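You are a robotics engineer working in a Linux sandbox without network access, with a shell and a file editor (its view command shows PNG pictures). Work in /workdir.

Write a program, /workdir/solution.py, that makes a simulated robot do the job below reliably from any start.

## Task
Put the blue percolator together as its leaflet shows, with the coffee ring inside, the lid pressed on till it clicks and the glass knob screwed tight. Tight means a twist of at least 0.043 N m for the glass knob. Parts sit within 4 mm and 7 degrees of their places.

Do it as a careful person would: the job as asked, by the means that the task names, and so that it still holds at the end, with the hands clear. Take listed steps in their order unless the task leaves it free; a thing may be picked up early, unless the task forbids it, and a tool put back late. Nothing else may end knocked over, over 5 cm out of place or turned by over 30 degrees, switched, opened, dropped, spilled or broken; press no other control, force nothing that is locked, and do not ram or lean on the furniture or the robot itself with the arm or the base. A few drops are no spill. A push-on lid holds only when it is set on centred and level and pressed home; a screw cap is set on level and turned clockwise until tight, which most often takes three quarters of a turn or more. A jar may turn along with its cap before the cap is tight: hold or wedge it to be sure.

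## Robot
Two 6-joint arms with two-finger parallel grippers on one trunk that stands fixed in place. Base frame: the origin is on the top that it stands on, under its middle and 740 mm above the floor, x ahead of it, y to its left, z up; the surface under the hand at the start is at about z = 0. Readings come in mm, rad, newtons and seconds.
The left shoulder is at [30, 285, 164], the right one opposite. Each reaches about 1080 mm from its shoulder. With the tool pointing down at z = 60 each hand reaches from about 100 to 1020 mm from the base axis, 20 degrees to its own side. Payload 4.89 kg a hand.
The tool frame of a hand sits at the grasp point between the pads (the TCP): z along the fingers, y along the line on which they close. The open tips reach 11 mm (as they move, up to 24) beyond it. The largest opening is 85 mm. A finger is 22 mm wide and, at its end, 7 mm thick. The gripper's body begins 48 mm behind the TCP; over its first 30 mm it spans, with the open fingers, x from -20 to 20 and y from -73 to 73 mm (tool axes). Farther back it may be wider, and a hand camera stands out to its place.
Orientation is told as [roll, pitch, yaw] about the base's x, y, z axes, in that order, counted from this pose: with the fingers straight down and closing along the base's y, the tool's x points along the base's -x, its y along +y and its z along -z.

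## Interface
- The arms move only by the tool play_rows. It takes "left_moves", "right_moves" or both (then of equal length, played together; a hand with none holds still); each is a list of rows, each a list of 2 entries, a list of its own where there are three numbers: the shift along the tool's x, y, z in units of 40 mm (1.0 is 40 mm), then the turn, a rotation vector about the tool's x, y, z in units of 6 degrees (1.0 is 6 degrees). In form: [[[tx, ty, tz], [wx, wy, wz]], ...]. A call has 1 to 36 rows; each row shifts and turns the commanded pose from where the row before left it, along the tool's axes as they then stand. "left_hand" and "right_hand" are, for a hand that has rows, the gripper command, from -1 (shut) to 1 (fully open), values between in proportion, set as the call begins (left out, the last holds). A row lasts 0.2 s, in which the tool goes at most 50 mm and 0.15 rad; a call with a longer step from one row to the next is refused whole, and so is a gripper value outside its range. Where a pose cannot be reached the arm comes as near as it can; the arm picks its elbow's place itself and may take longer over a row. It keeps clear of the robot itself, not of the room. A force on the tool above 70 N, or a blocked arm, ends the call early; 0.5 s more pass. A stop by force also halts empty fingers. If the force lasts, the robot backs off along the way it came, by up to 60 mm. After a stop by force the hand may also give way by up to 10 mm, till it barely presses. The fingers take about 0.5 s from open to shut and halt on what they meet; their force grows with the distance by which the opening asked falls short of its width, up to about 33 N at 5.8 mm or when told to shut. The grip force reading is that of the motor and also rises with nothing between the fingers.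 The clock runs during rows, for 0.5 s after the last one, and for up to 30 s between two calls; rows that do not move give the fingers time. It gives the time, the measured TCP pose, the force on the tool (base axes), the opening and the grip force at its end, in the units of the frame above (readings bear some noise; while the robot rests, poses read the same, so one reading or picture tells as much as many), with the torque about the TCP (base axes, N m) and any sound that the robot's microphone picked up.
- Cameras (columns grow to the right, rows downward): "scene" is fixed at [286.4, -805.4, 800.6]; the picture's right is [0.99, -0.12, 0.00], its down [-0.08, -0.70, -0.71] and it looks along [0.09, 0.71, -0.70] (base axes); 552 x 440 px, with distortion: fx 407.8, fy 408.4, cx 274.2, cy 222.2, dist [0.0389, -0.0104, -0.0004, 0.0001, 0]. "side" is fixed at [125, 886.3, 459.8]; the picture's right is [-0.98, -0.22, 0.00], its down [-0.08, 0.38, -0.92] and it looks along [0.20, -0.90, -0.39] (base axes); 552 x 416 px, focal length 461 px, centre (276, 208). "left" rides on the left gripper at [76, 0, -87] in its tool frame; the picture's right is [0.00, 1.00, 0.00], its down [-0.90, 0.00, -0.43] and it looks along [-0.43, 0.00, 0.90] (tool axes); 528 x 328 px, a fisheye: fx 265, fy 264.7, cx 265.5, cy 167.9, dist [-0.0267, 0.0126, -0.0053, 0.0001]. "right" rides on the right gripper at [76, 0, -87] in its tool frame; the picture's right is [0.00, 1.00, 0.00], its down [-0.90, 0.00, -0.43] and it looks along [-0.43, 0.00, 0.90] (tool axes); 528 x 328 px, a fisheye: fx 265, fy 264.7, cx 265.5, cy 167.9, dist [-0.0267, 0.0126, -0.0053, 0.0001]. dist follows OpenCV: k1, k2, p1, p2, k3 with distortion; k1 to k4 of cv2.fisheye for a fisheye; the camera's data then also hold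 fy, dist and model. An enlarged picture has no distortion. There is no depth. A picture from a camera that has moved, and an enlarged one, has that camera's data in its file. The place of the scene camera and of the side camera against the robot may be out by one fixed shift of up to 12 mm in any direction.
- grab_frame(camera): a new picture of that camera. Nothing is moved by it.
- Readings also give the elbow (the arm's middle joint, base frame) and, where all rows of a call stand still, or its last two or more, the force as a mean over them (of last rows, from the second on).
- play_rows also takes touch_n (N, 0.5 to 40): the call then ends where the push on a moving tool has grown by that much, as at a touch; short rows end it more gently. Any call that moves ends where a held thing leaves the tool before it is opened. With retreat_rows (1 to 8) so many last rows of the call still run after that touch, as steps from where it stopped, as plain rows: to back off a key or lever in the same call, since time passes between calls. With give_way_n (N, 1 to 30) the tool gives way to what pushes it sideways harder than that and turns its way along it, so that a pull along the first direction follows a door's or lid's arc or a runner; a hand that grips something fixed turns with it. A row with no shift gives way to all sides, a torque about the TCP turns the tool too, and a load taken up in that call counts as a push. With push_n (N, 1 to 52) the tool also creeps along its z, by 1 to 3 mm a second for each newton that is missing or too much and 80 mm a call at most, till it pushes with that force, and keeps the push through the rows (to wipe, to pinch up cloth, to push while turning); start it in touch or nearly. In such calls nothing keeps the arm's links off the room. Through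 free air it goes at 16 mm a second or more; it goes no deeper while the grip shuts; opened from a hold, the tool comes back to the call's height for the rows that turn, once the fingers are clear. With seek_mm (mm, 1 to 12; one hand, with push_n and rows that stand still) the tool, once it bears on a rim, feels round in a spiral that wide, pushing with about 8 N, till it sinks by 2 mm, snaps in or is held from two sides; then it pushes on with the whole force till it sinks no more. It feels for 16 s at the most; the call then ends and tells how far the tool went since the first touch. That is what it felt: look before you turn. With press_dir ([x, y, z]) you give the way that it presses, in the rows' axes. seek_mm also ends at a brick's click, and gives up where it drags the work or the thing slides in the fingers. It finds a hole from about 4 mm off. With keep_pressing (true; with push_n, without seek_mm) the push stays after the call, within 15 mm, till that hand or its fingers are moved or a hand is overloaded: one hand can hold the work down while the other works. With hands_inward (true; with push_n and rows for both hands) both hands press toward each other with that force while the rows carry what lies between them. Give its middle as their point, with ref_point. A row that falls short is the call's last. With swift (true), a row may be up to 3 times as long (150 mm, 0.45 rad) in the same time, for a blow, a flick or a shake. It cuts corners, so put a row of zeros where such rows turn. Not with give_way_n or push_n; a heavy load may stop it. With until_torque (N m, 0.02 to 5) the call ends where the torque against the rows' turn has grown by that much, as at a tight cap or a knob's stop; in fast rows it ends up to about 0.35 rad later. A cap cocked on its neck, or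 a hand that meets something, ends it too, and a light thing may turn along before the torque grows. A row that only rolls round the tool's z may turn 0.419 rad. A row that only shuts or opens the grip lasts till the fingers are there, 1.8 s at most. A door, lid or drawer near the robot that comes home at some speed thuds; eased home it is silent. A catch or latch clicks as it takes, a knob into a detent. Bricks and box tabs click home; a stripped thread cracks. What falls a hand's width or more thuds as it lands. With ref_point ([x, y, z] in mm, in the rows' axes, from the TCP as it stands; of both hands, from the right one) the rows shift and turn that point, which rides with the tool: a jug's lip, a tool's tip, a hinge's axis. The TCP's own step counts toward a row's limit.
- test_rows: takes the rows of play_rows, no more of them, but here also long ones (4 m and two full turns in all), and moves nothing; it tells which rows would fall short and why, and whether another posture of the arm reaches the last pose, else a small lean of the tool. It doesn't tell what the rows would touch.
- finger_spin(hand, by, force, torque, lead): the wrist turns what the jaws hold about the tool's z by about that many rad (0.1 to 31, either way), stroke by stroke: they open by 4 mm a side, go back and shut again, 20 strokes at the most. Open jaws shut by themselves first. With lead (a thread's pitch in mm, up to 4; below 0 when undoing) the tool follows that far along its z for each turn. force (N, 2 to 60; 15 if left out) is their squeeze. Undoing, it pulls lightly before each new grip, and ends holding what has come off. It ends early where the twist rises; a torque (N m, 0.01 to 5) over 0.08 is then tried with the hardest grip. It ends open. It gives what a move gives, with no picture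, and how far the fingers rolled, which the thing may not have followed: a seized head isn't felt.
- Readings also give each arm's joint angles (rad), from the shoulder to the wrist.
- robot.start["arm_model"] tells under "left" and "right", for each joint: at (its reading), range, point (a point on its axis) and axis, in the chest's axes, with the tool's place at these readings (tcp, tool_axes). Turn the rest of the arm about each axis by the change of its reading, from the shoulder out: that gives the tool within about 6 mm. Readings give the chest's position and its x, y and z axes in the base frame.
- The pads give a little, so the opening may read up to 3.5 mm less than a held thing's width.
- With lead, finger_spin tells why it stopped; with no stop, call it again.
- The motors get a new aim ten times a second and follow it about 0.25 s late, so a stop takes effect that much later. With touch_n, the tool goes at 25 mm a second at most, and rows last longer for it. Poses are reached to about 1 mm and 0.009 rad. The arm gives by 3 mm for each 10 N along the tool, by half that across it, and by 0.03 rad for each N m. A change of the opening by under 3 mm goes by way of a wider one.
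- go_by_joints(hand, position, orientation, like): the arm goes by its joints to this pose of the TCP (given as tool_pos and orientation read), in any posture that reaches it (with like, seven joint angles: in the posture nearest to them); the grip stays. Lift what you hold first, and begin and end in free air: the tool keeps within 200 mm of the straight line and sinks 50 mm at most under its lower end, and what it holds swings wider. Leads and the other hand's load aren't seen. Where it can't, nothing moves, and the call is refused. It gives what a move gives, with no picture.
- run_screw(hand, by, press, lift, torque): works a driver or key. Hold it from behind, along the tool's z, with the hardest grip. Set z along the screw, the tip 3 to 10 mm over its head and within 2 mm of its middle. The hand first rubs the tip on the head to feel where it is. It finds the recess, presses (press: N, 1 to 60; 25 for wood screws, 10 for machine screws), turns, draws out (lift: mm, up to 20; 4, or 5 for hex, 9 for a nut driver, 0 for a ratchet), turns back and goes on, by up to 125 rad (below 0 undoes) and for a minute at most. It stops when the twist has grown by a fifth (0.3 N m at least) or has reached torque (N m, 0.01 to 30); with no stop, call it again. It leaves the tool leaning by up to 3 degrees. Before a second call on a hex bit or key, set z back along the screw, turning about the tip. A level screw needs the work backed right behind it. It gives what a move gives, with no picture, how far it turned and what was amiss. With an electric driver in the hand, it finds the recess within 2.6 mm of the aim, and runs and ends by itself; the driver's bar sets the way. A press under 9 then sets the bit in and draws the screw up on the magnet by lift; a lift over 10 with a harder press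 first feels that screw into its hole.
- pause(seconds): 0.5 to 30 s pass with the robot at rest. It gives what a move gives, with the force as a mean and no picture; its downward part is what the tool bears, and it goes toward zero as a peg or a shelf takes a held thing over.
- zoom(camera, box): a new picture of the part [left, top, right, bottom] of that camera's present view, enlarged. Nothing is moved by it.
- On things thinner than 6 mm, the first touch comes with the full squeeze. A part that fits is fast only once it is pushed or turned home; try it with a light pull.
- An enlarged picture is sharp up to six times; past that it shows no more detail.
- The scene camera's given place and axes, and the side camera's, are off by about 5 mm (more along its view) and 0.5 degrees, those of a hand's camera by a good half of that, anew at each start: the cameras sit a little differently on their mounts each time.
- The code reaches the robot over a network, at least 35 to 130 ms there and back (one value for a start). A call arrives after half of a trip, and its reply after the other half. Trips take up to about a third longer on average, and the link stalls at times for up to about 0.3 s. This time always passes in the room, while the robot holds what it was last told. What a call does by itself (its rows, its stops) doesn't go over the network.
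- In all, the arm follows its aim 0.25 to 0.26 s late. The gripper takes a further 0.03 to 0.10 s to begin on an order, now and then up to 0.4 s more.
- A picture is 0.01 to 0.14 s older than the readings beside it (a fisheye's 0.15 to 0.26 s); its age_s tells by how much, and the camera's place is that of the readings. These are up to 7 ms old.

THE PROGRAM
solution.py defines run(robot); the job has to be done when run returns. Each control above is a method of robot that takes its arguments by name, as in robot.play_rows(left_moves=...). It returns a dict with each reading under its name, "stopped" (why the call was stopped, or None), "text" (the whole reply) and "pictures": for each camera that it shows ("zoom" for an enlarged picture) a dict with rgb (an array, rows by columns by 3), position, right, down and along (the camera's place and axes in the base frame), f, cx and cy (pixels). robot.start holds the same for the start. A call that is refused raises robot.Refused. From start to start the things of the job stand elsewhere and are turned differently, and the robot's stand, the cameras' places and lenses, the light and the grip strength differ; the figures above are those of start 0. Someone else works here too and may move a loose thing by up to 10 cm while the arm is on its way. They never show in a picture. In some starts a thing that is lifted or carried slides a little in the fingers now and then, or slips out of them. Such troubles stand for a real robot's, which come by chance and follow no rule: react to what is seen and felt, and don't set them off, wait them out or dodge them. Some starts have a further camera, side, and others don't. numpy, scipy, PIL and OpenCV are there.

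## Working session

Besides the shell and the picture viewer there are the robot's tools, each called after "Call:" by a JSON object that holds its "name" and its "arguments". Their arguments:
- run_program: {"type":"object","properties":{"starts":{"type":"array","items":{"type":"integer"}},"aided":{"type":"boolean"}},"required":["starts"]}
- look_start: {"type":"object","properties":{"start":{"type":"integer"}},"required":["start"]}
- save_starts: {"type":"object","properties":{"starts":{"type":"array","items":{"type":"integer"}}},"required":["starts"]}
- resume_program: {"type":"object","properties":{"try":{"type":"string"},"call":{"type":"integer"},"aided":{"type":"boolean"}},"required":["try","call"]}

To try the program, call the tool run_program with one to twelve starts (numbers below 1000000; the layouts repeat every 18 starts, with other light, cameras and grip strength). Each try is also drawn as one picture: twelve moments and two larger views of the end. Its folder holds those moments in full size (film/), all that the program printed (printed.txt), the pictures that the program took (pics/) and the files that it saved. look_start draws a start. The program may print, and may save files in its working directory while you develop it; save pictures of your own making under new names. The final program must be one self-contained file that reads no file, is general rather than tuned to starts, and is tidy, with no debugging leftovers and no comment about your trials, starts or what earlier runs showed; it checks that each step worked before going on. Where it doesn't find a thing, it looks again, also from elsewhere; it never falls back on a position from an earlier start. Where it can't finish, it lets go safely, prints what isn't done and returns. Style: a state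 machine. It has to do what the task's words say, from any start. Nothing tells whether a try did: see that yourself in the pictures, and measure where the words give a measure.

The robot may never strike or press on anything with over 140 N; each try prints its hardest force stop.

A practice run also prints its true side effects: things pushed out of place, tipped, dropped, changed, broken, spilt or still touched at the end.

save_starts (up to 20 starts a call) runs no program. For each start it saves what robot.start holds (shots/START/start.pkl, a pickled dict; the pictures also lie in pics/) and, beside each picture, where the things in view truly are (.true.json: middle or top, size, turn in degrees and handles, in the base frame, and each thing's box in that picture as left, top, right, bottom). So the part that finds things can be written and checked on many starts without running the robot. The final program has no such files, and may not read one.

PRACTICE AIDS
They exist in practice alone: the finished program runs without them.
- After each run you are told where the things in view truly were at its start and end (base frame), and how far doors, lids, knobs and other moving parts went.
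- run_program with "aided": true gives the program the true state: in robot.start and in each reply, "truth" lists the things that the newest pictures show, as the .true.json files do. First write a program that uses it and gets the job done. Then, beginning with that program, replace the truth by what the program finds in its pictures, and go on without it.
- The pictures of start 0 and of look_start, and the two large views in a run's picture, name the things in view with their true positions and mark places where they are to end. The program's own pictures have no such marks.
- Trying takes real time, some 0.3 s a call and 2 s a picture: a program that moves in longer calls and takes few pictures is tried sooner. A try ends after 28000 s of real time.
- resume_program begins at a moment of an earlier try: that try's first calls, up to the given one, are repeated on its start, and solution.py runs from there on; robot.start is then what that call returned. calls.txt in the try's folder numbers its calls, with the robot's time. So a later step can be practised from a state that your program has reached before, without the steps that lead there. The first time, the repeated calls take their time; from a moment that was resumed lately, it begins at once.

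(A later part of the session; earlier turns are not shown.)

View /workdir/runs/060_start145/film.png

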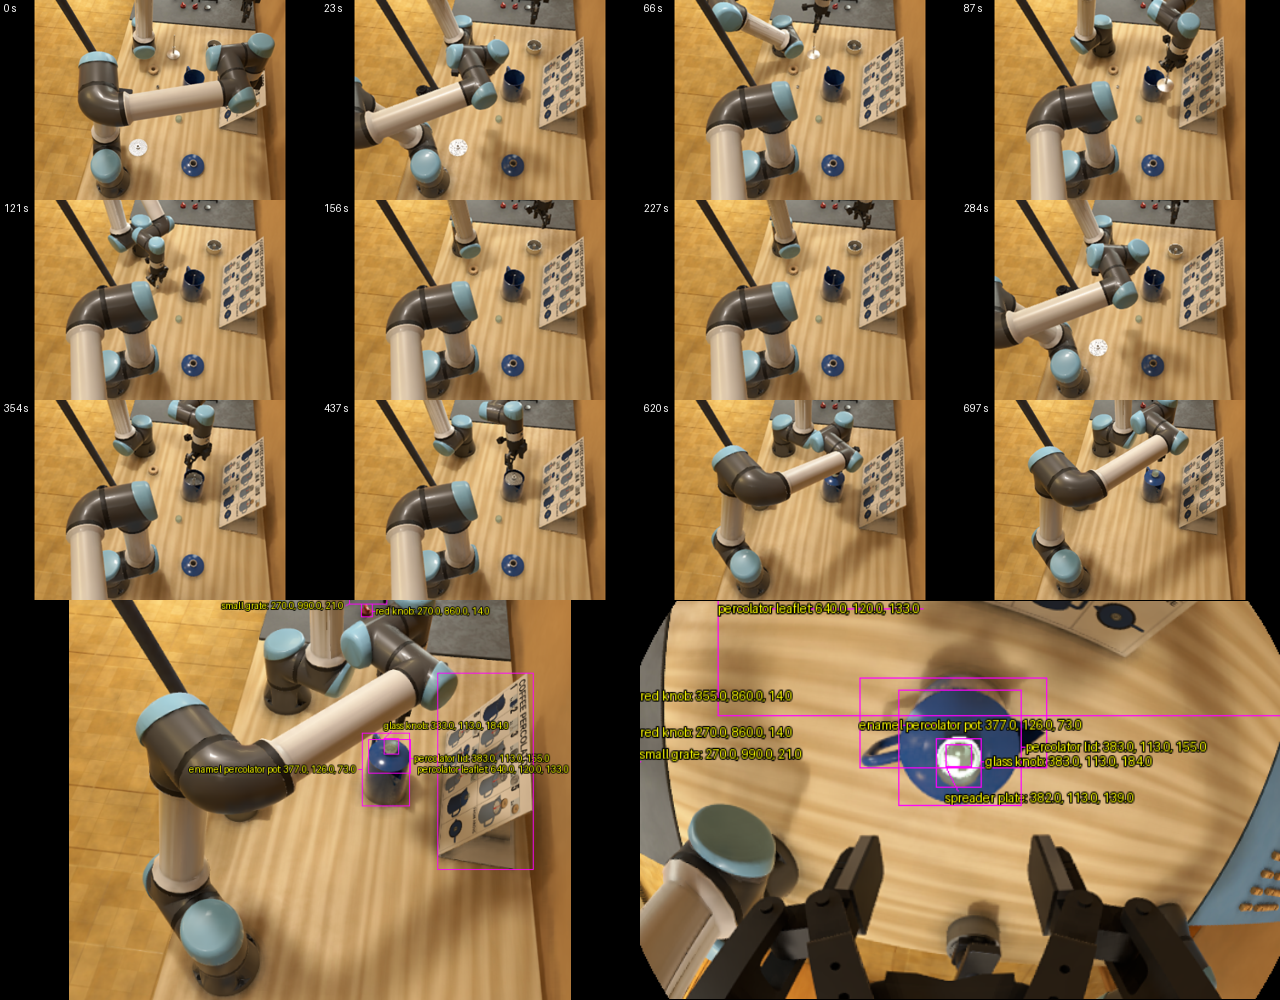

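```bash
cd /workdir && cat runs/060_start145/printed.txt | tail -40; sed -n 1,140p solution.py
```

```text
basket, grasp: it slipped out of the fingers
basket, carry: it slipped out of the fingers
"""Puts the blue percolator together as its leaflet shows.

The hand cameras find the parts by their round edges. A state machine then takes each part in
turn, measures it in the fingers and the pot below it, lowers it by touch and checks its seat.
Lengths are in mm, angles in rad, poses 4 x 4 matrices in the base frame.
"""
import heapq
import re
from dataclasses import dataclass
from functools import cached_property, lru_cache
from itertools import chain, islice, product, takewhile

import cv2
import numpy as np
from scipy.optimize import least_squares
from scipy.spatial import cKDTree
from scipy.spatial.transform import Rotation


# ---------------------------------------------------------------- geometry

UP = np.array([0.0, 0.0, 1.0])
FINGERS_DOWN = np.diag([-1.0, 1.0, -1.0])


def frame(position, axes=np.eye(3)):
    """A pose as a 4 x 4 matrix."""
    pose = np.eye(4)
    pose[:3, :3], pose[:3, 3] = axes, position
    return pose


def turn(vector):
    return Rotation.from_rotvec(vector).as_matrix()


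def turn_vector(axes):
    return Rotation.from_matrix(axes).as_rotvec()


def shifted(pose, shift):
    return frame(pose[:3, 3] + shift, pose[:3, :3])


def carried(pose, points):
    return np.asarray(points, float) @ pose[:3, :3].T + pose[:3, 3]


def unit(vectors):
    return vectors / (np.linalg.norm(vectors, axis=-1, keepdims=True) + 1e-9)


def limited(vector, length):
    return unit(vector) * min(length, np.linalg.norm(vector))


def wrap(angle):
    return (angle + np.pi) % (2 * np.pi) - np.pi


def hand_axes(yaw, lean=0.0):
    """Fingers down, turned by yaw, then leant about the line on which they close."""
    return turn(UP * yaw) @ FINGERS_DOWN @ turn([0.0, lean, 0.0])


def yaw_of(pose):
    return np.arctan2(-pose[0, 1], pose[1, 1])


def tilt_of(pose):
    return np.arccos(np.clip(pose[2, 2], -1, 1))


def tumbled(pose):
    return tilt_of(pose) > 1


def slant(tool, place):
    """How far a hand is from pointing down the axis of a part."""
    return np.arccos(np.clip(-tool[:3, 2] @ place[:3, 2], -1, 1))


def between(a, b, share):
    swing = turn_vector(a[:3, :3].T @ b[:3, :3])
    return frame(a[:3, 3] + share * (b[:3, 3] - a[:3, 3]), a[:3, :3] @ turn(share * swing))


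def gap_to_rod(points, a, b):
    """Distance of points from the segment a-b."""
    along = b - a
    share = np.clip((points - a) @ along / (along @ along + 1e-9), 0, 1)
    return np.linalg.norm(points - a - share[..., None] * along, axis=-1)


def fingertip(opening):
    """How far the fingertips reach beyond the TCP."""
    return np.sqrt(57.0 ** 2 - (opening / 2 - 6.2) ** 2) - 33.0


def hand_blocks(opening):
    """The gripper as convex blocks of eight corners each, in the tool frame."""
    def block(half_x, outline, x=0.0):
        return [(x + side * half_x, y, z) for side in (-1, 1) for y, z in outline]

    def box(half_x, y0, y1, z0, z1, x=0.0):
        return block(half_x, [(y0, z0), (y1, z0), (y1, z1), (y0, z1)], x)

    pad, tip = opening / 2, fingertip(opening)
    knuckle = np.interp(opening, [0, 85], [64, 73]), np.interp(opening, [0, 85], [-62, -90])
    finger = np.array([
        box(11, pad, pad + 7, tip - 38, tip),
        box(11, pad + 6, pad + 14, tip - 42, tip - 6),
        block(13.5, [(pad, tip - 39), (pad + 14, tip - 38), (pad + 32, tip - 46), (pad + 28, tip - 58)]),
        block(8, [(pad + 20, tip - 50), (pad + 32, tip - 48), knuckle, (knuckle[0] - 12, knuckle[1] - 8)]),
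        block(19, [(pad, tip - 46), (pad + 14, tip - 48), (20, -80), (5, -80)])])
    body = np.array([
        block(13, [(-20, -48), (20, -48), (43, -80), (-43, -80)]),
        box(13, -62, 62, -102, -78),
        box(32, -38, 38, -150, -102),
        box(12, -14, 14, -125, -82, x=-43),
        box(18, -8, 8, -128, -100, x=50),
        box(17, -14, 14, -115, -80, x=80)])
    return np.concatenate([finger, finger * [1, -1, 1], body])


def beads(rods):
    """Rods (end, end, radius) as a chain of balls (x, y, z, radius)."""
    return np.concatenate([np.linspace([*a, radius], [*b, radius], int(np.linalg.norm(np.subtract(b, a)) / (0.6 * radius)) + 2)
                           for a, b, radius in rods])


def circle(radius, count=24):
    angle = np.linspace(0, 2 * np.pi, count, endpoint=False)
    return radius * np.stack([np.cos(angle), np.sin(angle), 0 * angle], -1)


# ------------------------------------------------------------------- parts

class Body:
    """A round thing. Its outline (radius, height) runs outward along the bottom and back along the top."""
```

Call:
{"name": "run_program", "arguments": {"starts": [151,152,153,154,155,156,157,158,159,160,161,162]}}

```text
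start 151: the program ran to its end; ended at 556 s after 351 calls; force stops 0; side effects: none; picture: runs/061_start151/film.png
truly, at the start (base frame, mm): enamel percolator pot middle [306.0, -114.0, 73.0], turned -9.0 degrees; pump stem middle [104.0, 106.0, 80.0], turned -99.0 degrees; basket spring middle [312.0, 0.0, 8.0], turned 58.0 degrees; coffee basket middle [93.0, 248.0, 23.0], turned -105.0 degrees; coffee filter ring middle [279.0, 83.0, 13.0], turned 138.0 degrees; spreader plate middle [-22.0, -243.0, 9.0], turned -54.0 degrees; percolator lid middle [218.0, -448.0, 18.0], turned -63.0 degrees; glass knob middle [200.0, -289.0, 18.0], turned -99.0 degrees; percolator leaflet middle [534.0, -101.0, 133.0], turned -87.0 degrees
truly, at the end (base frame, mm): enamel percolator pot middle [304.0, -112.0, 73.0], turned -13.0 degrees; pump stem middle [290.0, -108.0, 84.0], turned -103.0 degrees; basket spring middle [291.0, -107.0, 77.0], turned 30.0 degrees; coffee basket middle [291.0, -108.0, 107.0], turned -155.0 degrees; coffee filter ring middle [292.0, -108.0, 101.0], turned 119.0 degrees; spreader plate middle [291.0, -108.0, 139.0], turned -29.0 degrees; percolator lid middle [290.0, -108.0, 155.0], turned 10.0 degrees; glass knob middle [290.0, -108.0, 184.0], turned -73.0 degrees; percolator leaflet middle [534.0, -101.0, 133.0], turned -87.0 degrees; small grate middle [340.0, 890.0, 21.0], turned -88.0 degrees; burner cap middle [340.0, 760.0, 8.0], turned -90.0 degrees; red knob middle [255.0, 760.0, 14.0], turned -40.0 degrees; small grate middle [170.0, 890.0, 21.0], turned -92.0 degrees; red knob middle [170.0, 760.0, 14.0], turned -155.0 degrees

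start 152: the program ran to its end; ended at 534 s after 334 calls; force stops 0; side effects: none; picture: runs/061_start152/film.png
truly, at the start (base frame, mm): enamel percolator pot middle [262.0, 26.0, 73.0], turned -85.0 degrees; pump stem middle [95.0, 177.0, 80.0], turned 66.0 degrees; basket spring middle [424.0, 221.0, 8.0], turned -157.0 degrees; coffee basket middle [410.0, 124.0, 23.0], turned 90.0 degrees; coffee filter ring middle [266.0, 299.0, 13.0], turned 114.0 degrees; spreader plate middle [263.0, -297.0, 9.0], turned 114.0 degrees; percolator lid middle [425.0, -341.0, 18.0], turned -51.0 degrees; glass knob middle [335.0, -475.0, 18.0], turned -164.0 degrees; percolator leaflet middle [648.0, -10.0, 133.0], turned -90.0 degrees
truly, at the end (base frame, mm): enamel percolator pot middle [261.0, 27.0, 73.0], turned -90.0 degrees; pump stem middle [261.0, 42.0, 84.0], turned 62.0 degrees; basket spring middle [261.0, 41.0, 77.0], turned 162.0 degrees; coffee basket middle [261.0, 41.0, 107.0], turned 66.0 degrees; coffee filter ring middle [261.0, 40.0, 101.0], turned 64.0 degrees; spreader plate middle [261.0, 41.0, 139.0], turned 170.0 degrees; percolator lid middle [261.0, 41.0, 155.0], turned 4.0 degrees; glass knob middle [261.0, 41.0, 184.0], turned -77.0 degrees; small grate middle [440.0, 890.0, 21.0], turned -88.0 degrees; small grate middle [270.0, 890.0, 21.0], turned -92.0 degrees; red knob middle [355.0, 760.0, 14.0], turned -40.0 degrees; red knob middle [270.0, 760.0, 14.0], turned -155.0 degrees; burner cap middle [440.0, 760.0, 8.0], turned -90.0 degrees
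coffee ring, approach: it isn't where it was

start 153: the program ran to its end; ended at 514 s after 329 calls; force stops 0; side effects: none; picture: runs/061_start153/film.png
truly, at the start (base frame, mm): enamel percolator pot middle [252.0, -135.0, 73.0], turned 170.0 degrees; pump stem middle [269.0, 63.0, 80.0], turned 34.0 degrees; basket spring middle [188.0, 276.0, 8.0], turned 97.0 degrees; coffee basket middle [420.0, 53.0, 23.0], turned -90.0 degrees; coffee filter ring middle [346.0, 221.0, 13.0], turned -165.0 degrees; spreader plate middle [32.0, -169.0, 9.0], turned 68.0 degrees; percolator lid middle [331.0, -297.0, 18.0], turned -166.0 degrees; glass knob middle [194.0, -428.0, 18.0], turned 7.0 degrees; percolator leaflet middle [584.0, -97.0, 133.0], turned -92.0 degrees
truly, at the end (base frame, mm): enamel percolator pot middle [257.0, -139.0, 73.0], turned 169.0 degrees; pump stem middle [270.0, -141.0, 84.0], turned 18.0 degrees; basket spring middle [270.0, -141.0, 77.0], turned 101.0 degrees; coffee basket middle [270.0, -142.0, 107.0], turned -127.0 degrees; coffee filter ring middle [270.0, -143.0, 101.0], turned 148.0 degrees; spreader plate middle [270.0, -142.0, 139.0], turned 95.0 degrees; percolator lid middle [271.0, -142.0, 155.0], turned -139.0 degrees; glass knob middle [271.0, -142.0, 184.0], turned 79.0 degrees; small grate middle [390.0, 840.0, 21.0], turned -88.0 degrees; percolator leaflet middle [584.0, -97.0, 133.0], turned -92.0 degrees; small grate middle [220.0, 840.0, 21.0], turned -92.0 degrees; burner cap middle [390.0, 710.0, 8.0], turned -90.0 degrees; red knob middle [305.0, 710.0, 14.0], turned -40.0 degrees; red knob middle [220.0, 710.0, 14.0], turned -155.0 degrees

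start 154: the program ran to its end; ended at 588 s after 367 calls; force stops 0; side effects: none; picture: runs/061_start154/film.png
truly, at the start (base frame, mm): enamel percolator pot middle [369.0, 135.0, 73.0], turned -77.0 degrees; pump stem middle [371.0, -115.0, 80.0], turned -110.0 degrees; basket spring middle [322.0, -33.0, 8.0], turned -169.0 degrees; coffee basket middle [153.0, 207.0, 23.0], turned -55.0 degrees; coffee filter ring middle [313.0, 298.0, 13.0], turned 99.0 degrees; spreader plate middle [220.0, -431.0, 9.0], turned 7.0 degrees; percolator lid middle [480.0, -256.0, 18.0], turned 93.0 degrees; glass knob middle [262.0, -130.0, 18.0], turned 86.0 degrees; percolator leaflet middle [605.0, 50.0, 133.0], turned -99.0 degrees
truly, at the end (base frame, mm): enamel percolator pot middle [367.0, 130.0, 73.0], turned -81.0 degrees; pump stem middle [366.0, 143.0, 84.0], turned -98.0 degrees; basket spring middle [366.0, 143.0, 77.0], turned -151.0 degrees; coffee basket middle [366.0, 142.0, 107.0], turned -72.0 degrees; coffee filter ring middle [366.0, 141.0, 101.0], turned 73.0 degrees; spreader plate middle [366.0, 142.0, 139.0], turned 168.0 degrees; percolator lid middle [365.0, 143.0, 155.0], turned 138.0 degrees; glass knob middle [365.0, 143.0, 184.0], turned 100.0 degrees; percolator leaflet middle [605.0, 50.0, 133.0], turned -99.0 degrees; small grate middle [440.0, 890.0, 21.0], turned -88.0 degrees; small grate middle [270.0, 890.0, 21.0], turned -92.0 degrees; red knob middle [355.0, 760.0, 14.0], turned -40.0 degrees; red knob middle [270.0, 760.0, 14.0], turned -155.0 degrees; burner cap middle [440.0, 760.0, 8.0], turned -90.0 degrees
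spring, align: it sits askew in the fingers

start 155: the program ran to its end; ended at 551 s after 336 calls; force stops 0; side effects: none; picture: runs/061_start155/film.png
truly, at the start (base frame, mm): enamel percolator pot middle [390.0, -158.0, 73.0], turned -69.0 degrees; pump stem middle [334.0, 363.0, 80.0], turned -112.0 degrees; basket spring middle [298.0, 441.0, 8.0], turned 78.0 degrees; coffee basket middle [465.0, 227.0, 23.0], turned 164.0 degrees; coffee filter ring middle [353.0, 564.0, 13.0], turned -93.0 degrees; spreader plate middle [275.0, 57.0, 9.0], turned 129.0 degrees; percolator lid middle [196.0, -227.0, 18.0], turned -37.0 degrees; glass knob middle [211.0, -356.0, 18.0], turned 89.0 degrees; percolator leaflet middle [642.0, 183.0, 133.0], turned -89.0 degrees
truly, at the end (base frame, mm): enamel percolator pot middle [387.0, -158.0, 73.0], turned -74.0 degrees; pump stem middle [384.0, -144.0, 84.0], turned -175.0 degrees; basket spring middle [384.0, -145.0, 77.0], turned 13.0 degrees; coffee basket middle [384.0, -145.0, 107.0], turned 113.0 degrees; coffee filter ring middle [384.0, -145.0, 101.0], turned 160.0 degrees; spreader plate middle [385.0, -144.0, 139.0], turned 104.0 degrees; percolator lid middle [383.0, -145.0, 155.0], turned -19.0 degrees; glass knob middle [383.0, -145.0, 184.0], turned 116.0 degrees; red knob middle [355.0, 860.0, 14.0], turned -40.0 degrees; red knob middle [270.0, 860.0, 14.0], turned -155.0 degrees; burner cap middle [440.0, 860.0, 8.0], turned -90.0 degrees; small grate middle [440.0, 990.0, 21.0], turned -88.0 degrees; small grate middle [270.0, 990.0, 21.0], turned -92.0 degrees

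start 156: the program ran to its end; ended at 527 s after 345 calls; force stops 0; side effects: none; picture: runs/061_start156/film.png
truly, at the start (base frame, mm): enamel percolator pot middle [339.0, -77.0, 73.0], turned 99.0 degrees; pump stem middle [199.0, 155.0, 80.0], turned 147.0 degrees; basket spring middle [452.0, 189.0, 8.0], turned 9.0 degrees; coffee basket middle [365.0, 106.0, 23.0], turned 103.0 degrees; coffee filter ring middle [311.0, 397.0, 13.0], turned 154.0 degrees; spreader plate middle [158.0, -6.0, 9.0], turned -128.0 degrees; percolator lid middle [372.0, -270.0, 18.0], turned -11.0 degrees; glass knob middle [117.0, -312.0, 18.0], turned 62.0 degrees; percolator leaflet middle [649.0, -25.0, 133.0], turned -90.0 degrees
truly, at the end (base frame, mm): enamel percolator pot middle [340.0, -75.0, 73.0], turned 97.0 degrees; pump stem middle [342.0, -88.0, 84.0], turned 129.0 degrees; basket spring middle [343.0, -88.0, 77.0], turned -55.0 degrees; coffee basket middle [342.0, -88.0, 107.0], turned 81.0 degrees; coffee filter ring middle [342.0, -89.0, 101.0], turned 80.0 degrees; spreader plate middle [342.0, -88.0, 139.0], turned -116.0 degrees; percolator lid middle [341.0, -89.0, 155.0], turned 12.0 degrees; glass knob middle [341.0, -89.0, 184.0], turned 60.0 degrees; small grate middle [270.0, 890.0, 21.0], turned -92.0 degrees; small grate middle [440.0, 890.0, 21.0], turned -88.0 degrees; percolator leaflet middle [649.0, -25.0, 133.0], turned -90.0 degrees; red knob middle [355.0, 760.0, 14.0], turned -40.0 degrees; red knob middle [270.0, 760.0, 14.0], turned -155.0 degrees; burner cap middle [440.0, 760.0, 8.0], turned -90.0 degrees
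coffee ring, approach: it isn't where it was

start 157: the program ran to its end; ended at 767 s after 473 calls; force stops 0; side effects: none; picture: runs/061_start157/film.png
truly, at the start (base frame, mm): enamel percolator pot middle [420.0, 25.0, 73.0], turned -92.0 degrees; pump stem middle [121.0, -3.0, 80.0], turned 112.0 degrees; basket spring middle [116.0, 160.0, 8.0], turned -39.0 degrees; coffee basket middle [364.0, 232.0, 23.0], turned 43.0 degrees; coffee filter ring middle [251.0, 372.0, 13.0], turned 132.0 degrees; spreader plate middle [258.0, -11.0, 9.0], turned 74.0 degrees; percolator lid middle [398.0, -273.0, 18.0], turned -116.0 degrees; glass knob middle [198.0, -191.0, 18.0], turned 167.0 degrees; percolator leaflet middle [599.0, 25.0, 133.0], turned -90.0 degrees
truly, at the end (base frame, mm): enamel percolator pot middle [419.0, 27.0, 73.0], turned -96.0 degrees; pump stem middle [421.0, 41.0, 84.0], turned 153.0 degrees; coffee basket middle [421.0, 42.0, 107.0], turned 15.0 degrees; coffee filter ring middle [421.0, 41.0, 101.0], turned 74.0 degrees; spreader plate middle [421.0, 41.0, 139.0], turned 80.0 degrees; percolator lid middle [420.0, 41.0, 155.0], turned -101.0 degrees; glass knob middle [420.0, 41.0, 184.0], turned 179.0 degrees; percolator leaflet middle [599.0, 25.0, 133.0], turned -90.0 degrees; burner cap middle [390.0, 810.0, 8.0], turned -90.0 degrees; red knob middle [305.0, 810.0, 14.0], turned -40.0 degrees; small grate middle [390.0, 940.0, 21.0], turned -88.0 degrees; red knob middle [220.0, 810.0, 14.0], turned -155.0 degrees; small grate middle [220.0, 940.0, 21.0], turned -92.0 degrees
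pump stem, insert: it stopped 6 mm from its seat
lid, grasp: it slipped out of the fingers
lid, carry: it slipped out of the fingers
lid, grasp: it slipped out of the fingers

start 158: the program ran to its end; ended at 556 s after 346 calls; force stops 0; side effects: none; picture: runs/061_start158/film.png
truly, at the start (base frame, mm): enamel percolator pot middle [155.0, -7.0, 73.0], turned -67.0 degrees; pump stem middle [416.0, 167.0, 80.0], turned -172.0 degrees; basket spring middle [250.0, 199.0, 8.0], turned 163.0 degrees; coffee basket middle [94.0, 204.0, 23.0], turned 112.0 degrees; coffee filter ring middle [508.0, 337.0, 13.0], turned -36.0 degrees; spreader plate middle [424.0, -72.0, 9.0], turned -118.0 degrees; percolator lid middle [298.0, -235.0, 18.0], turned -171.0 degrees; glass knob middle [173.0, -236.0, 18.0], turned 153.0 degrees; percolator leaflet middle [653.0, -85.0, 133.0], turned -90.0 degrees
truly, at the end (base frame, mm): enamel percolator pot middle [153.0, -6.0, 73.0], turned -73.0 degrees; pump stem middle [149.0, 7.0, 84.0], turned 138.0 degrees; basket spring middle [148.0, 8.0, 77.0], turned 96.0 degrees; coffee basket middle [149.0, 7.0, 107.0], turned 92.0 degrees; coffee filter ring middle [148.0, 7.0, 101.0], turned -119.0 degrees; spreader plate middle [149.0, 8.0, 139.0], turned -133.0 degrees; percolator lid middle [149.0, 7.0, 155.0], turned -132.0 degrees; glass knob middle [149.0, 7.0, 184.0], turned 178.0 degrees; small grate middle [440.0, 840.0, 21.0], turned -88.0 degrees; small grate middle [270.0, 840.0, 21.0], turned -92.0 degrees; red knob middle [355.0, 710.0, 14.0], turned -40.0 degrees; red knob middle [270.0, 710.0, 14.0], turned -155.0 degrees; burner cap middle [440.0, 710.0, 8.0], turned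 -90.0 degrees

start 159: the program ran to its end; ended at 589 s after 370 calls; force stops 0; side effects: none; picture: runs/061_start159/film.png
truly, at the start (base frame, mm): enamel percolator pot middle [313.0, -24.0, 73.0], turned -58.0 degrees; pump stem middle [135.0, 133.0, 80.0], turned 0.0 degrees; basket spring middle [283.0, 339.0, 8.0], turned -62.0 degrees; coffee basket middle [264.0, 241.0, 23.0], turned 41.0 degrees; coffee filter ring middle [390.0, 288.0, 13.0], turned -54.0 degrees; spreader plate middle [115.0, -127.0, 9.0], turned 27.0 degrees; percolator lid middle [206.0, -369.0, 18.0], turned -178.0 degrees; glass knob middle [313.0, -287.0, 18.0], turned 27.0 degrees; percolator leaflet middle [577.0, 49.0, 133.0], turned -90.0 degrees
truly, at the end (base frame, mm): enamel percolator pot middle [314.0, -30.0, 73.0], turned -63.0 degrees; pump stem middle [307.0, -17.0, 84.0], turned -5.0 degrees; basket spring middle [307.0, -18.0, 77.0], turned -130.0 degrees; coffee basket middle [307.0, -18.0, 107.0], turned 6.0 degrees; coffee filter ring middle [305.0, -19.0, 101.0], turned -101.0 degrees; spreader plate middle [307.0, -18.0, 139.0], turned 53.0 degrees; percolator lid middle [308.0, -18.0, 155.0], turned -104.0 degrees; glass knob middle [308.0, -18.0, 184.0], turned 71.0 degrees; percolator leaflet middle [577.0, 49.0, 133.0], turned -90.0 degrees; red knob middle [305.0, 810.0, 14.0], turned -40.0 degrees; burner cap middle [390.0, 810.0, 8.0], turned -90.0 degrees; small grate middle [390.0, 940.0, 21.0], turned -88.0 degrees; red knob middle [220.0, 810.0, 14.0], turned -155.0 degrees; small grate middle [220.0, 940.0, 21.0], turned -92.0 degrees

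start 160: the program ran to its end; ended at 614 s after 401 calls; force stops 0; side effects: none; picture: runs/061_start160/film.png
truly, at the start (base frame, mm): enamel percolator pot middle [168.0, 20.0, 73.0], turned 179.0 degrees; pump stem middle [432.0, -15.0, 80.0], turned 17.0 degrees; basket spring middle [256.0, 343.0, 8.0], turned -116.0 degrees; coffee basket middle [468.0, 266.0, 23.0], turned 71.0 degrees; coffee filter ring middle [321.0, -29.0, 13.0], turned -17.0 degrees; spreader plate middle [261.0, -447.0, 9.0], turned 101.0 degrees; percolator lid middle [404.0, -210.0, 18.0], turned -96.0 degrees; glass knob middle [196.0, -214.0, 18.0], turned 165.0 degrees; percolator leaflet middle [599.0, -25.0, 133.0], turned -90.0 degrees
truly, at the end (base frame, mm): enamel percolator pot middle [177.0, 17.0, 73.0], turned 174.0 degrees; pump stem middle [191.0, 17.0, 84.0], turned -3.0 degrees; basket spring middle [192.0, 17.0, 77.0], turned 114.0 degrees; coffee basket middle [191.0, 16.0, 107.0], turned 5.0 degrees; coffee filter ring middle [191.0, 16.0, 101.0], turned 2.0 degrees; spreader plate middle [191.0, 16.0, 139.0], turned -156.0 degrees; percolator lid middle [191.0, 16.0, 155.0], turned -57.0 degrees; glass knob middle [191.0, 16.0, 184.0], turned 169.0 degrees; short log middle [258.0, -850.0, 10.0], turned -91.0 degrees; short log middle [202.0, -850.0, 10.0], turned -89.0 degrees; long log middle [258.0, -1000.0, 10.0], turned -91.0 degrees; short log middle [146.0, -850.0, 10.0], turned -92.0 degrees
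basket, grasp: it slipped out of the fingers

start 161: the program ran to its end; ended at 541 s after 327 calls; force stops 0; side effects: none; picture: runs/061_start161/film.png
truly, at the start (base frame, mm): enamel percolator pot middle [281.0, 29.0, 73.0], turned 84.0 degrees; pump stem middle [122.0, 61.0, 80.0], turned -63.0 degrees; basket spring middle [248.0, 207.0, 8.0], turned -19.0 degrees; coffee basket middle [229.0, 365.0, 23.0], turned -71.0 degrees; coffee filter ring middle [342.0, 186.0, 13.0], turned 88.0 degrees; spreader plate middle [159.0, -265.0, 9.0], turned 65.0 degrees; percolator lid middle [326.0, -240.0, 18.0], turned 67.0 degrees; glass knob middle [157.0, -58.0, 18.0], turned -152.0 degrees; percolator leaflet middle [579.0, 88.0, 133.0], turned -92.0 degrees
truly, at the end (base frame, mm): enamel percolator pot middle [283.0, 35.0, 73.0], turned 73.0 degrees; pump stem middle [279.0, 22.0, 84.0], turned -60.0 degrees; basket spring middle [279.0, 23.0, 77.0], turned -34.0 degrees; coffee basket middle [278.0, 23.0, 107.0], turned -141.0 degrees; coffee filter ring middle [278.0, 22.0, 101.0], turned 31.0 degrees; spreader plate middle [278.0, 22.0, 139.0], turned 84.0 degrees; percolator lid middle [279.0, 22.0, 155.0], turned 101.0 degrees; glass knob middle [279.0, 22.0, 184.0], turned -162.0 degrees; percolator leaflet middle [579.0, 88.0, 133.0], turned -92.0 degrees; red knob middle [305.0, 810.0, 14.0], turned -40.0 degrees; burner cap middle [390.0, 810.0, 8.0], turned -90.0 degrees; small grate middle [390.0, 940.0, 21.0], turned -88.0 degrees; red knob middle [220.0, 810.0, 14.0], turned -155.0 degrees; small grate middle [220.0, 940.0, 21.0], turned -92.0 degrees

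start 162: the program ran to its end; ended at 603 s after 349 calls; force stops 0; side effects: none; picture: runs/061_start162/film.png
truly, at the start (base frame, mm): enamel percolator pot middle [411.0, -202.0, 73.0], turned -178.0 degrees; pump stem middle [212.0, 64.0, 80.0], turned 154.0 degrees; basket spring middle [320.0, 429.0, 8.0], turned 142.0 degrees; coffee basket middle [353.0, -59.0, 23.0], turned -22.0 degrees; coffee filter ring middle [403.0, 212.0, 13.0], turned -110.0 degrees; spreader plate middle [216.0, -85.0, 9.0], turned 114.0 degrees; percolator lid middle [353.0, -435.0, 18.0], turned -64.0 degrees; glass knob middle [117.0, -252.0, 18.0], turned -83.0 degrees; percolator leaflet middle [633.0, 45.0, 133.0], turned -92.0 degrees
truly, at the end (base frame, mm): enamel percolator pot middle [408.0, -204.0, 73.0], turned 172.0 degrees; pump stem middle [422.0, -207.0, 84.0], turned -176.0 degrees; basket spring middle [422.0, -208.0, 77.0], turned 117.0 degrees; coffee basket middle [421.0, -207.0, 107.0], turned 33.0 degrees; coffee filter ring middle [422.0, -208.0, 101.0], turned -107.0 degrees; spreader plate middle [422.0, -207.0, 139.0], turned 165.0 degrees; percolator lid middle [422.0, -207.0, 155.0], turned -33.0 degrees; glass knob middle [422.0, -207.0, 184.0], turned -58.0 degrees; short log middle [308.0, -850.0, 10.0], turned -91.0 degrees; short log middle [252.0, -850.0, 10.0], turned -89.0 degrees; percolator leaflet middle [633.0, 45.0, 133.0], turned -92.0 degrees; short log middle [196.0, -850.0, 10.0], turned -92.0 degrees; long log middle [308.0, -1000.0, 10.0], turned -91.0 degrees; long log middle [252.0, -1000.0, 10.0], turned -89.0 degrees; short log middle [140.0, -850.0, 10.0], turned -88.0 degrees
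basket, approach: it isn't where it was
```

View /workdir/runs/061_start157/film.png

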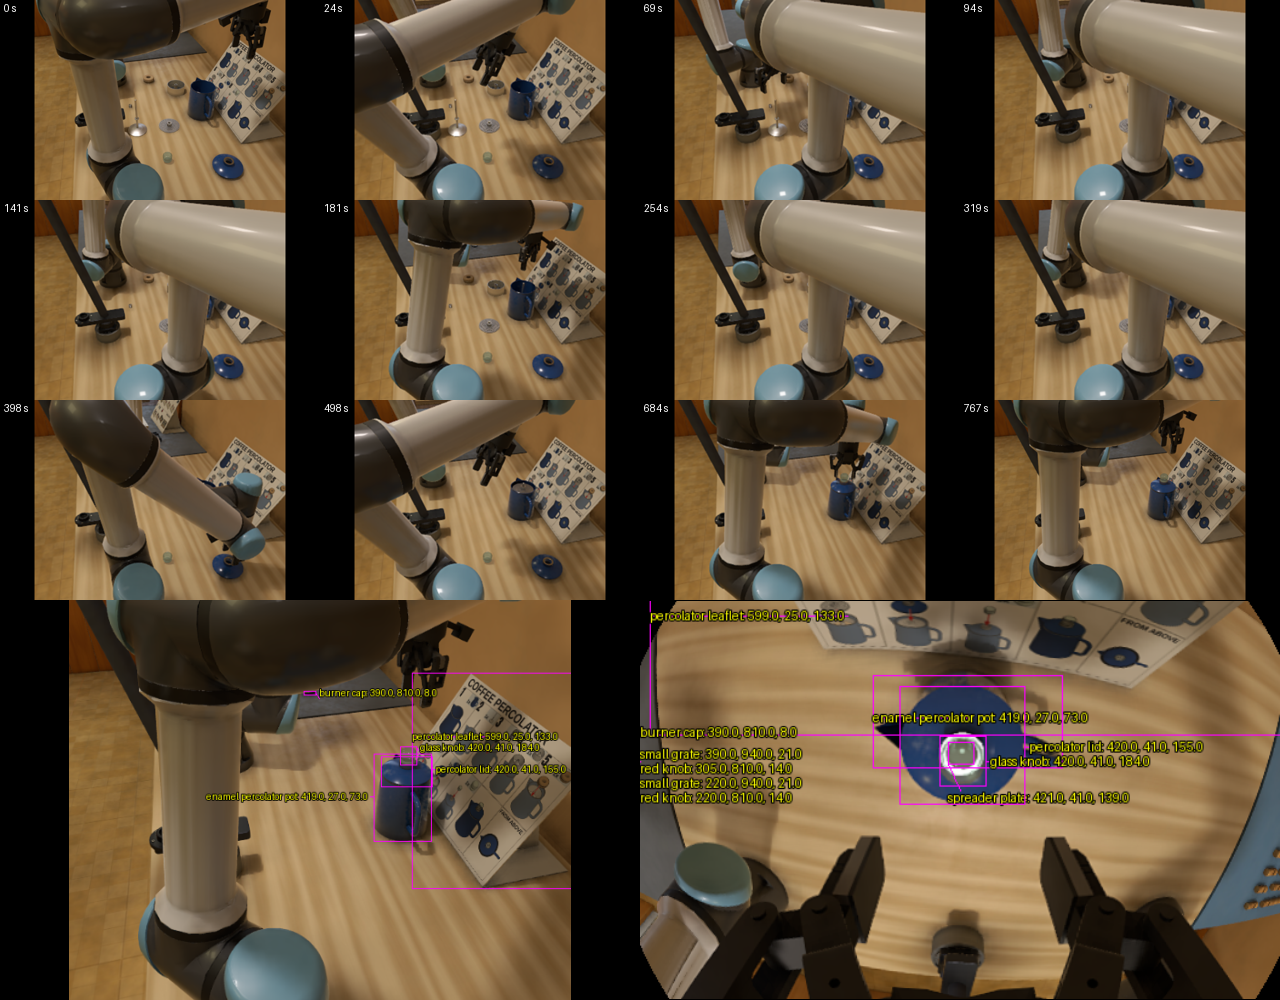

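```bash
cd /workdir && ls runs/061_start157 runs/061_start157/film; ls runs/061_start157/pics | grep png | tr '\n' ' '; echo; cat runs/061_start157/printed.txt; head -c 1500 runs/061_start157/calls.txt; wc runs/061_start157/calls.txt
```

```text
runs/061_start157:
calls.txt
film
film.png
pics
printed.txt
solution.py

runs/061_start157/film:
00_0s.png
01_24s.png
02_69s.png
03_94s.png
04_141s.png
05_181s.png
06_254s.png
07_319s.png
08_398s.png
09_498s.png
10_684s.png
11_767s.png
000_left.png 000_right.png 000_scene.png 000_side.png 006_left.png 009_left.png 013_left.png 019_right.png 022_right.png 026_right.png 034_zoom.png 037_zoom.png 041_zoom.png 044_zoom.png 048_zoom.png 051_zoom.png 052_zoom.png 056_zoom.png 059_zoom.png 073_zoom.png 075_zoom.png 076_zoom.png 096_zoom.png 099_zoom.png 100_zoom.png 112_zoom.png 118_zoom.png 122_zoom.png 125_zoom.png 128_zoom.png 132_zoom.png 135_zoom.png 136_zoom.png 139_zoom.png 144_zoom.png 154_zoom.png 157_zoom.png 158_zoom.png 165_zoom.png 171_zoom.png 174_zoom.png 184_zoom.png 186_zoom.png 187_zoom.png 197_zoom.png 201_zoom.png 204_zoom.png 216_zoom.png 218_zoom.png 219_zoom.png 228_zoom.png 231_zoom.png 235_zoom.png 244_zoom.png 246_zoom.png 247_zoom.png 262_zoom.png 268_zoom.png 271_zoom.png 295_left.png 298_left.png 301_left.png 306_right.png 309_right.png 312_right.png 318_zoom.png 321_zoom.png 337_left.png 340_left.png 343_left.png 348_right.png 351_right.png 355_right.png 360_zoom.png 363_zoom.png 380_left.png 383_left.png 386_left.png 392_right.png 395_right.png 398_right.png 403_zoom.png 406_zoom.png 417_zoom.png 419_zoom.png 420_zoom.png 438_zoom.png 441_zoom.png 451_zoom.png 453_zoom.png 454_zoom.png 463_zoom.png 466_zoom.png 482_zoom.png 497_zoom.png 509_zoom.png 
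pump stem, insert: it stopped 6 mm from its seat
lid, grasp: it slipped out of the fingers
lid, carry: it slipped out of the fingers
lid, grasp: it slipped out of the fingers
1 0.1 s test_rows
2 2.7 s play_rows
3 2.8 s test_rows
4 5.2 s play_rows
5 5.3 s grab_frame
6 5.4 s test_rows
7 8.4 s play_rows
8 8.5 s grab_frame
9 8.6 s test_rows
10 11.6 s play_rows
11 11.7 s grab_frame
12 11.8 s test_rows
13 15.0 s play_rows
14 15.1 s test_rows
15 17.5 s play_rows
16 17.6 s grab_frame
17 17.8 s test_rows
18 20.7 s play_rows
19 20.8 s grab_frame
20 20.9 s test_rows
21 23.9 s play_rows
22 24.0 s grab_frame
23 31.9 s test_rows
24 38.3 s play_rows
25 38.4 s test_rows
26 44.4 s play_rows
27 44.5 s zoom
28 44.9 s test_rows
29 48.3 s play_rows
30 48.4 s zoom
31 48.7 s test_rows
32 52.1 s play_rows
33 52.2 s zoom
34 52.5 s test_rows
35 55.3 s play_rows
36 55.4 s zoom
37 55.8 s test_rows
38 58.8 s play_rows
39 58.8 s zoom
40 59.2 s test_rows
41 62.2 s play_rows
42 62.3 s zoom
43 62.7 s zoom
44 63.1 s test_rows
45 69.1 s play_rows
46 69.2 s zoom
47 71.2 s play_rows
48 73.4 s play_rows
49 73.5 s zoom
50 74.4 s play_rows
51 75.3 s play_rows
52 78.7 s play_rows
53 79.5 s play_rows
54 80.3 s play_rows
55 81.1 s play_rows
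56 82.7 s play_rows
57 84.1 s play_rows
58 84.4 s test_rows
59 89.2 s play_rows
60 89.3 s zoom
61 91.2 s play_rows
62 91.3 s zoom
63 91.8 s zoom
64 92.9 s play_rows
65 93.7 s play_rows
66 94.5 s play_rows
67 95.3 s play_rows
68 96.1 s play_rows
69 96.9 s play_rows
70 97.7 s play_rows
71 103.7 s play_rows
72 104.5 s play_rows
73 105.4 s play_rows
74 106.2 s play_rows
75 107.8 s play_rows
76 125.1 s play_rows
77 128.7 s play_rows
78 129.1 s test_rows
79 1 473 1892 9903 runs/061_start157/calls.txt
```

```bash
cd /workdir && python3 -c "
from PIL import Image, ImageDraw
ids=[112,118,122,132,139,144,165,171,174,184,186,187,197,201,204,216,218,219,228,231]
W,H=320,250
im=Image.new('RGB',(W*5,H*4))
for k,i in enumerate(ids):
    p=Image.open(f'runs/061_start157/pics/{i:03d}_zoom.png').convert('RGB'); p.thumbnail((W,H))
    ImageDraw.Draw(p).text((4,4),str(i),fill=(255,255,0))
    im.paste(p,((k%5)*W,(k//5)*H))
im.save('tmp/m157.png')
"
```

```text
(no output)
```

View /workdir/tmp/m157.png

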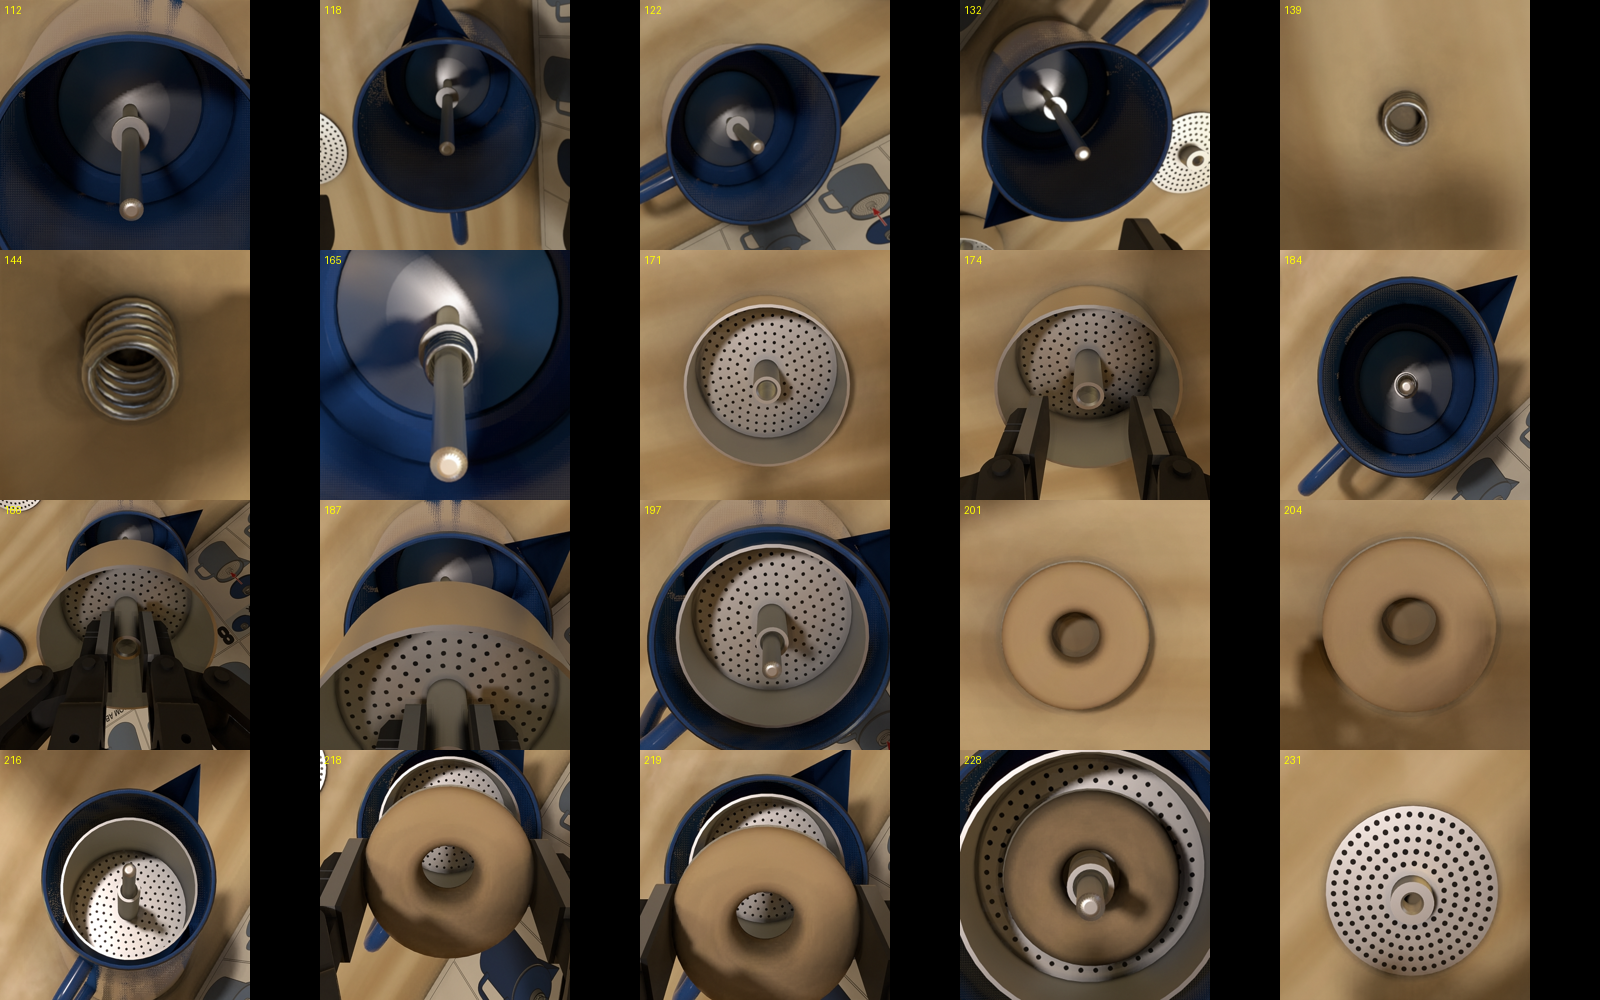

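```bash
cd /workdir && cmp solution.py runs/061_start157/solution.py && cmp solution.py runs/060_start139/solution.py && echo "same file in both batches"; grep -n -i -E "click|torque|TIGHT|twist" solution.py; echo ---; grep -n -i -E "truth|open\(|imwrite|pickle|np\.save|np\.load|print\(|debug|trial" solution.py; echo ---; for d in runs/060_* runs/061_*; do [ -s $d/printed.txt ] && sed "s|^|$(basename $d): |" $d/printed.txt; done
```

```text
same file in both batches
753:        self.clicked = False  # whether the lid was heard to click, and not to pop up since
758:        for sound in re.findall("snap|click|pop", str(reply.get("heard"))):
759:            self.clicked = sound != "pop"
944:TWIST = 0.13                                      # N m: three times what counts as tight, to stand out from the noise
1274:        """Turn the knob through these angles, pressing so that the pot stays put. Returns whether its twist ended that."""
1280:            stopped = arm.follow(path, push_n=11, until_torque=TWIST)
1286:        if stopped and "torque" not in stopped:
1433:        self.link.clicked &= part is KNOB
1496:        fastened = self.turned > 0 or (part is LID and self.link.clicked)
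1516:        """Press the lid home by its collar till it clicks."""
1523:            if attempt and not self.link.clicked:  # if it resists a light pull, the click went unheard
1524:                self.link.clicked = arm.move(shifted(arm.aim, UP * 5), 1.0, touch_n=3.0) is not None
1525:            if self.link.clicked:
1531:        raise Setback("the lid didn't click", then="put_back" if part is LID else "press")
1534:        """Turn the knob clockwise in strokes till it is tight, and try that with a fresh grip."""
1535:        rolls, tight = self.wrist_range(), False
1536:        while self.link.clicked and not tight and self.turned < 2.5 * THREAD_ANGLE:
1537:            tight = self.stroke(rolls) and self.stroke(list(np.linspace(rolls[0], rolls[0] - 0.6, 19)))
1538:        if not self.link.clicked:
1540:        return "advance" if tight and self.turned > 0.7 * THREAD_ANGLE else "unscrew"
1551:        raise Setback("it didn't go tight on its thread", then="choose")
---
869:        def in_the_open(pose):
998:                print(f"{self.part.name}, {state}: {why}")
1587:        print(f"Not done: {', '.join(part.name for part in LEAFLET_ORDER if part not in self.stack)}. "
---
060_start139: spreader plate, insert: it stopped 31 mm from its seat
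060_start145: basket, grasp: it slipped out of the fingers
060_start145: basket, carry: it slipped out of the fingers
060_start147: basket, approach: it isn't where it was
060_start149: basket, approach: it isn't where it was
061_start152: coffee ring, approach: it isn't where it was
061_start154: spring, align: it sits askew in the fingers
061_start156: coffee ring, approach: it isn't where it was
061_start157: pump stem, insert: it stopped 6 mm from its seat
061_start157: lid, grasp: it slipped out of the fingers
061_start157: lid, carry: it slipped out of the fingers
061_start157: lid, grasp: it slipped out of the fingers
061_start160: basket, grasp: it slipped out of the fingers
061_start162: basket, approach: it isn't where it was
```

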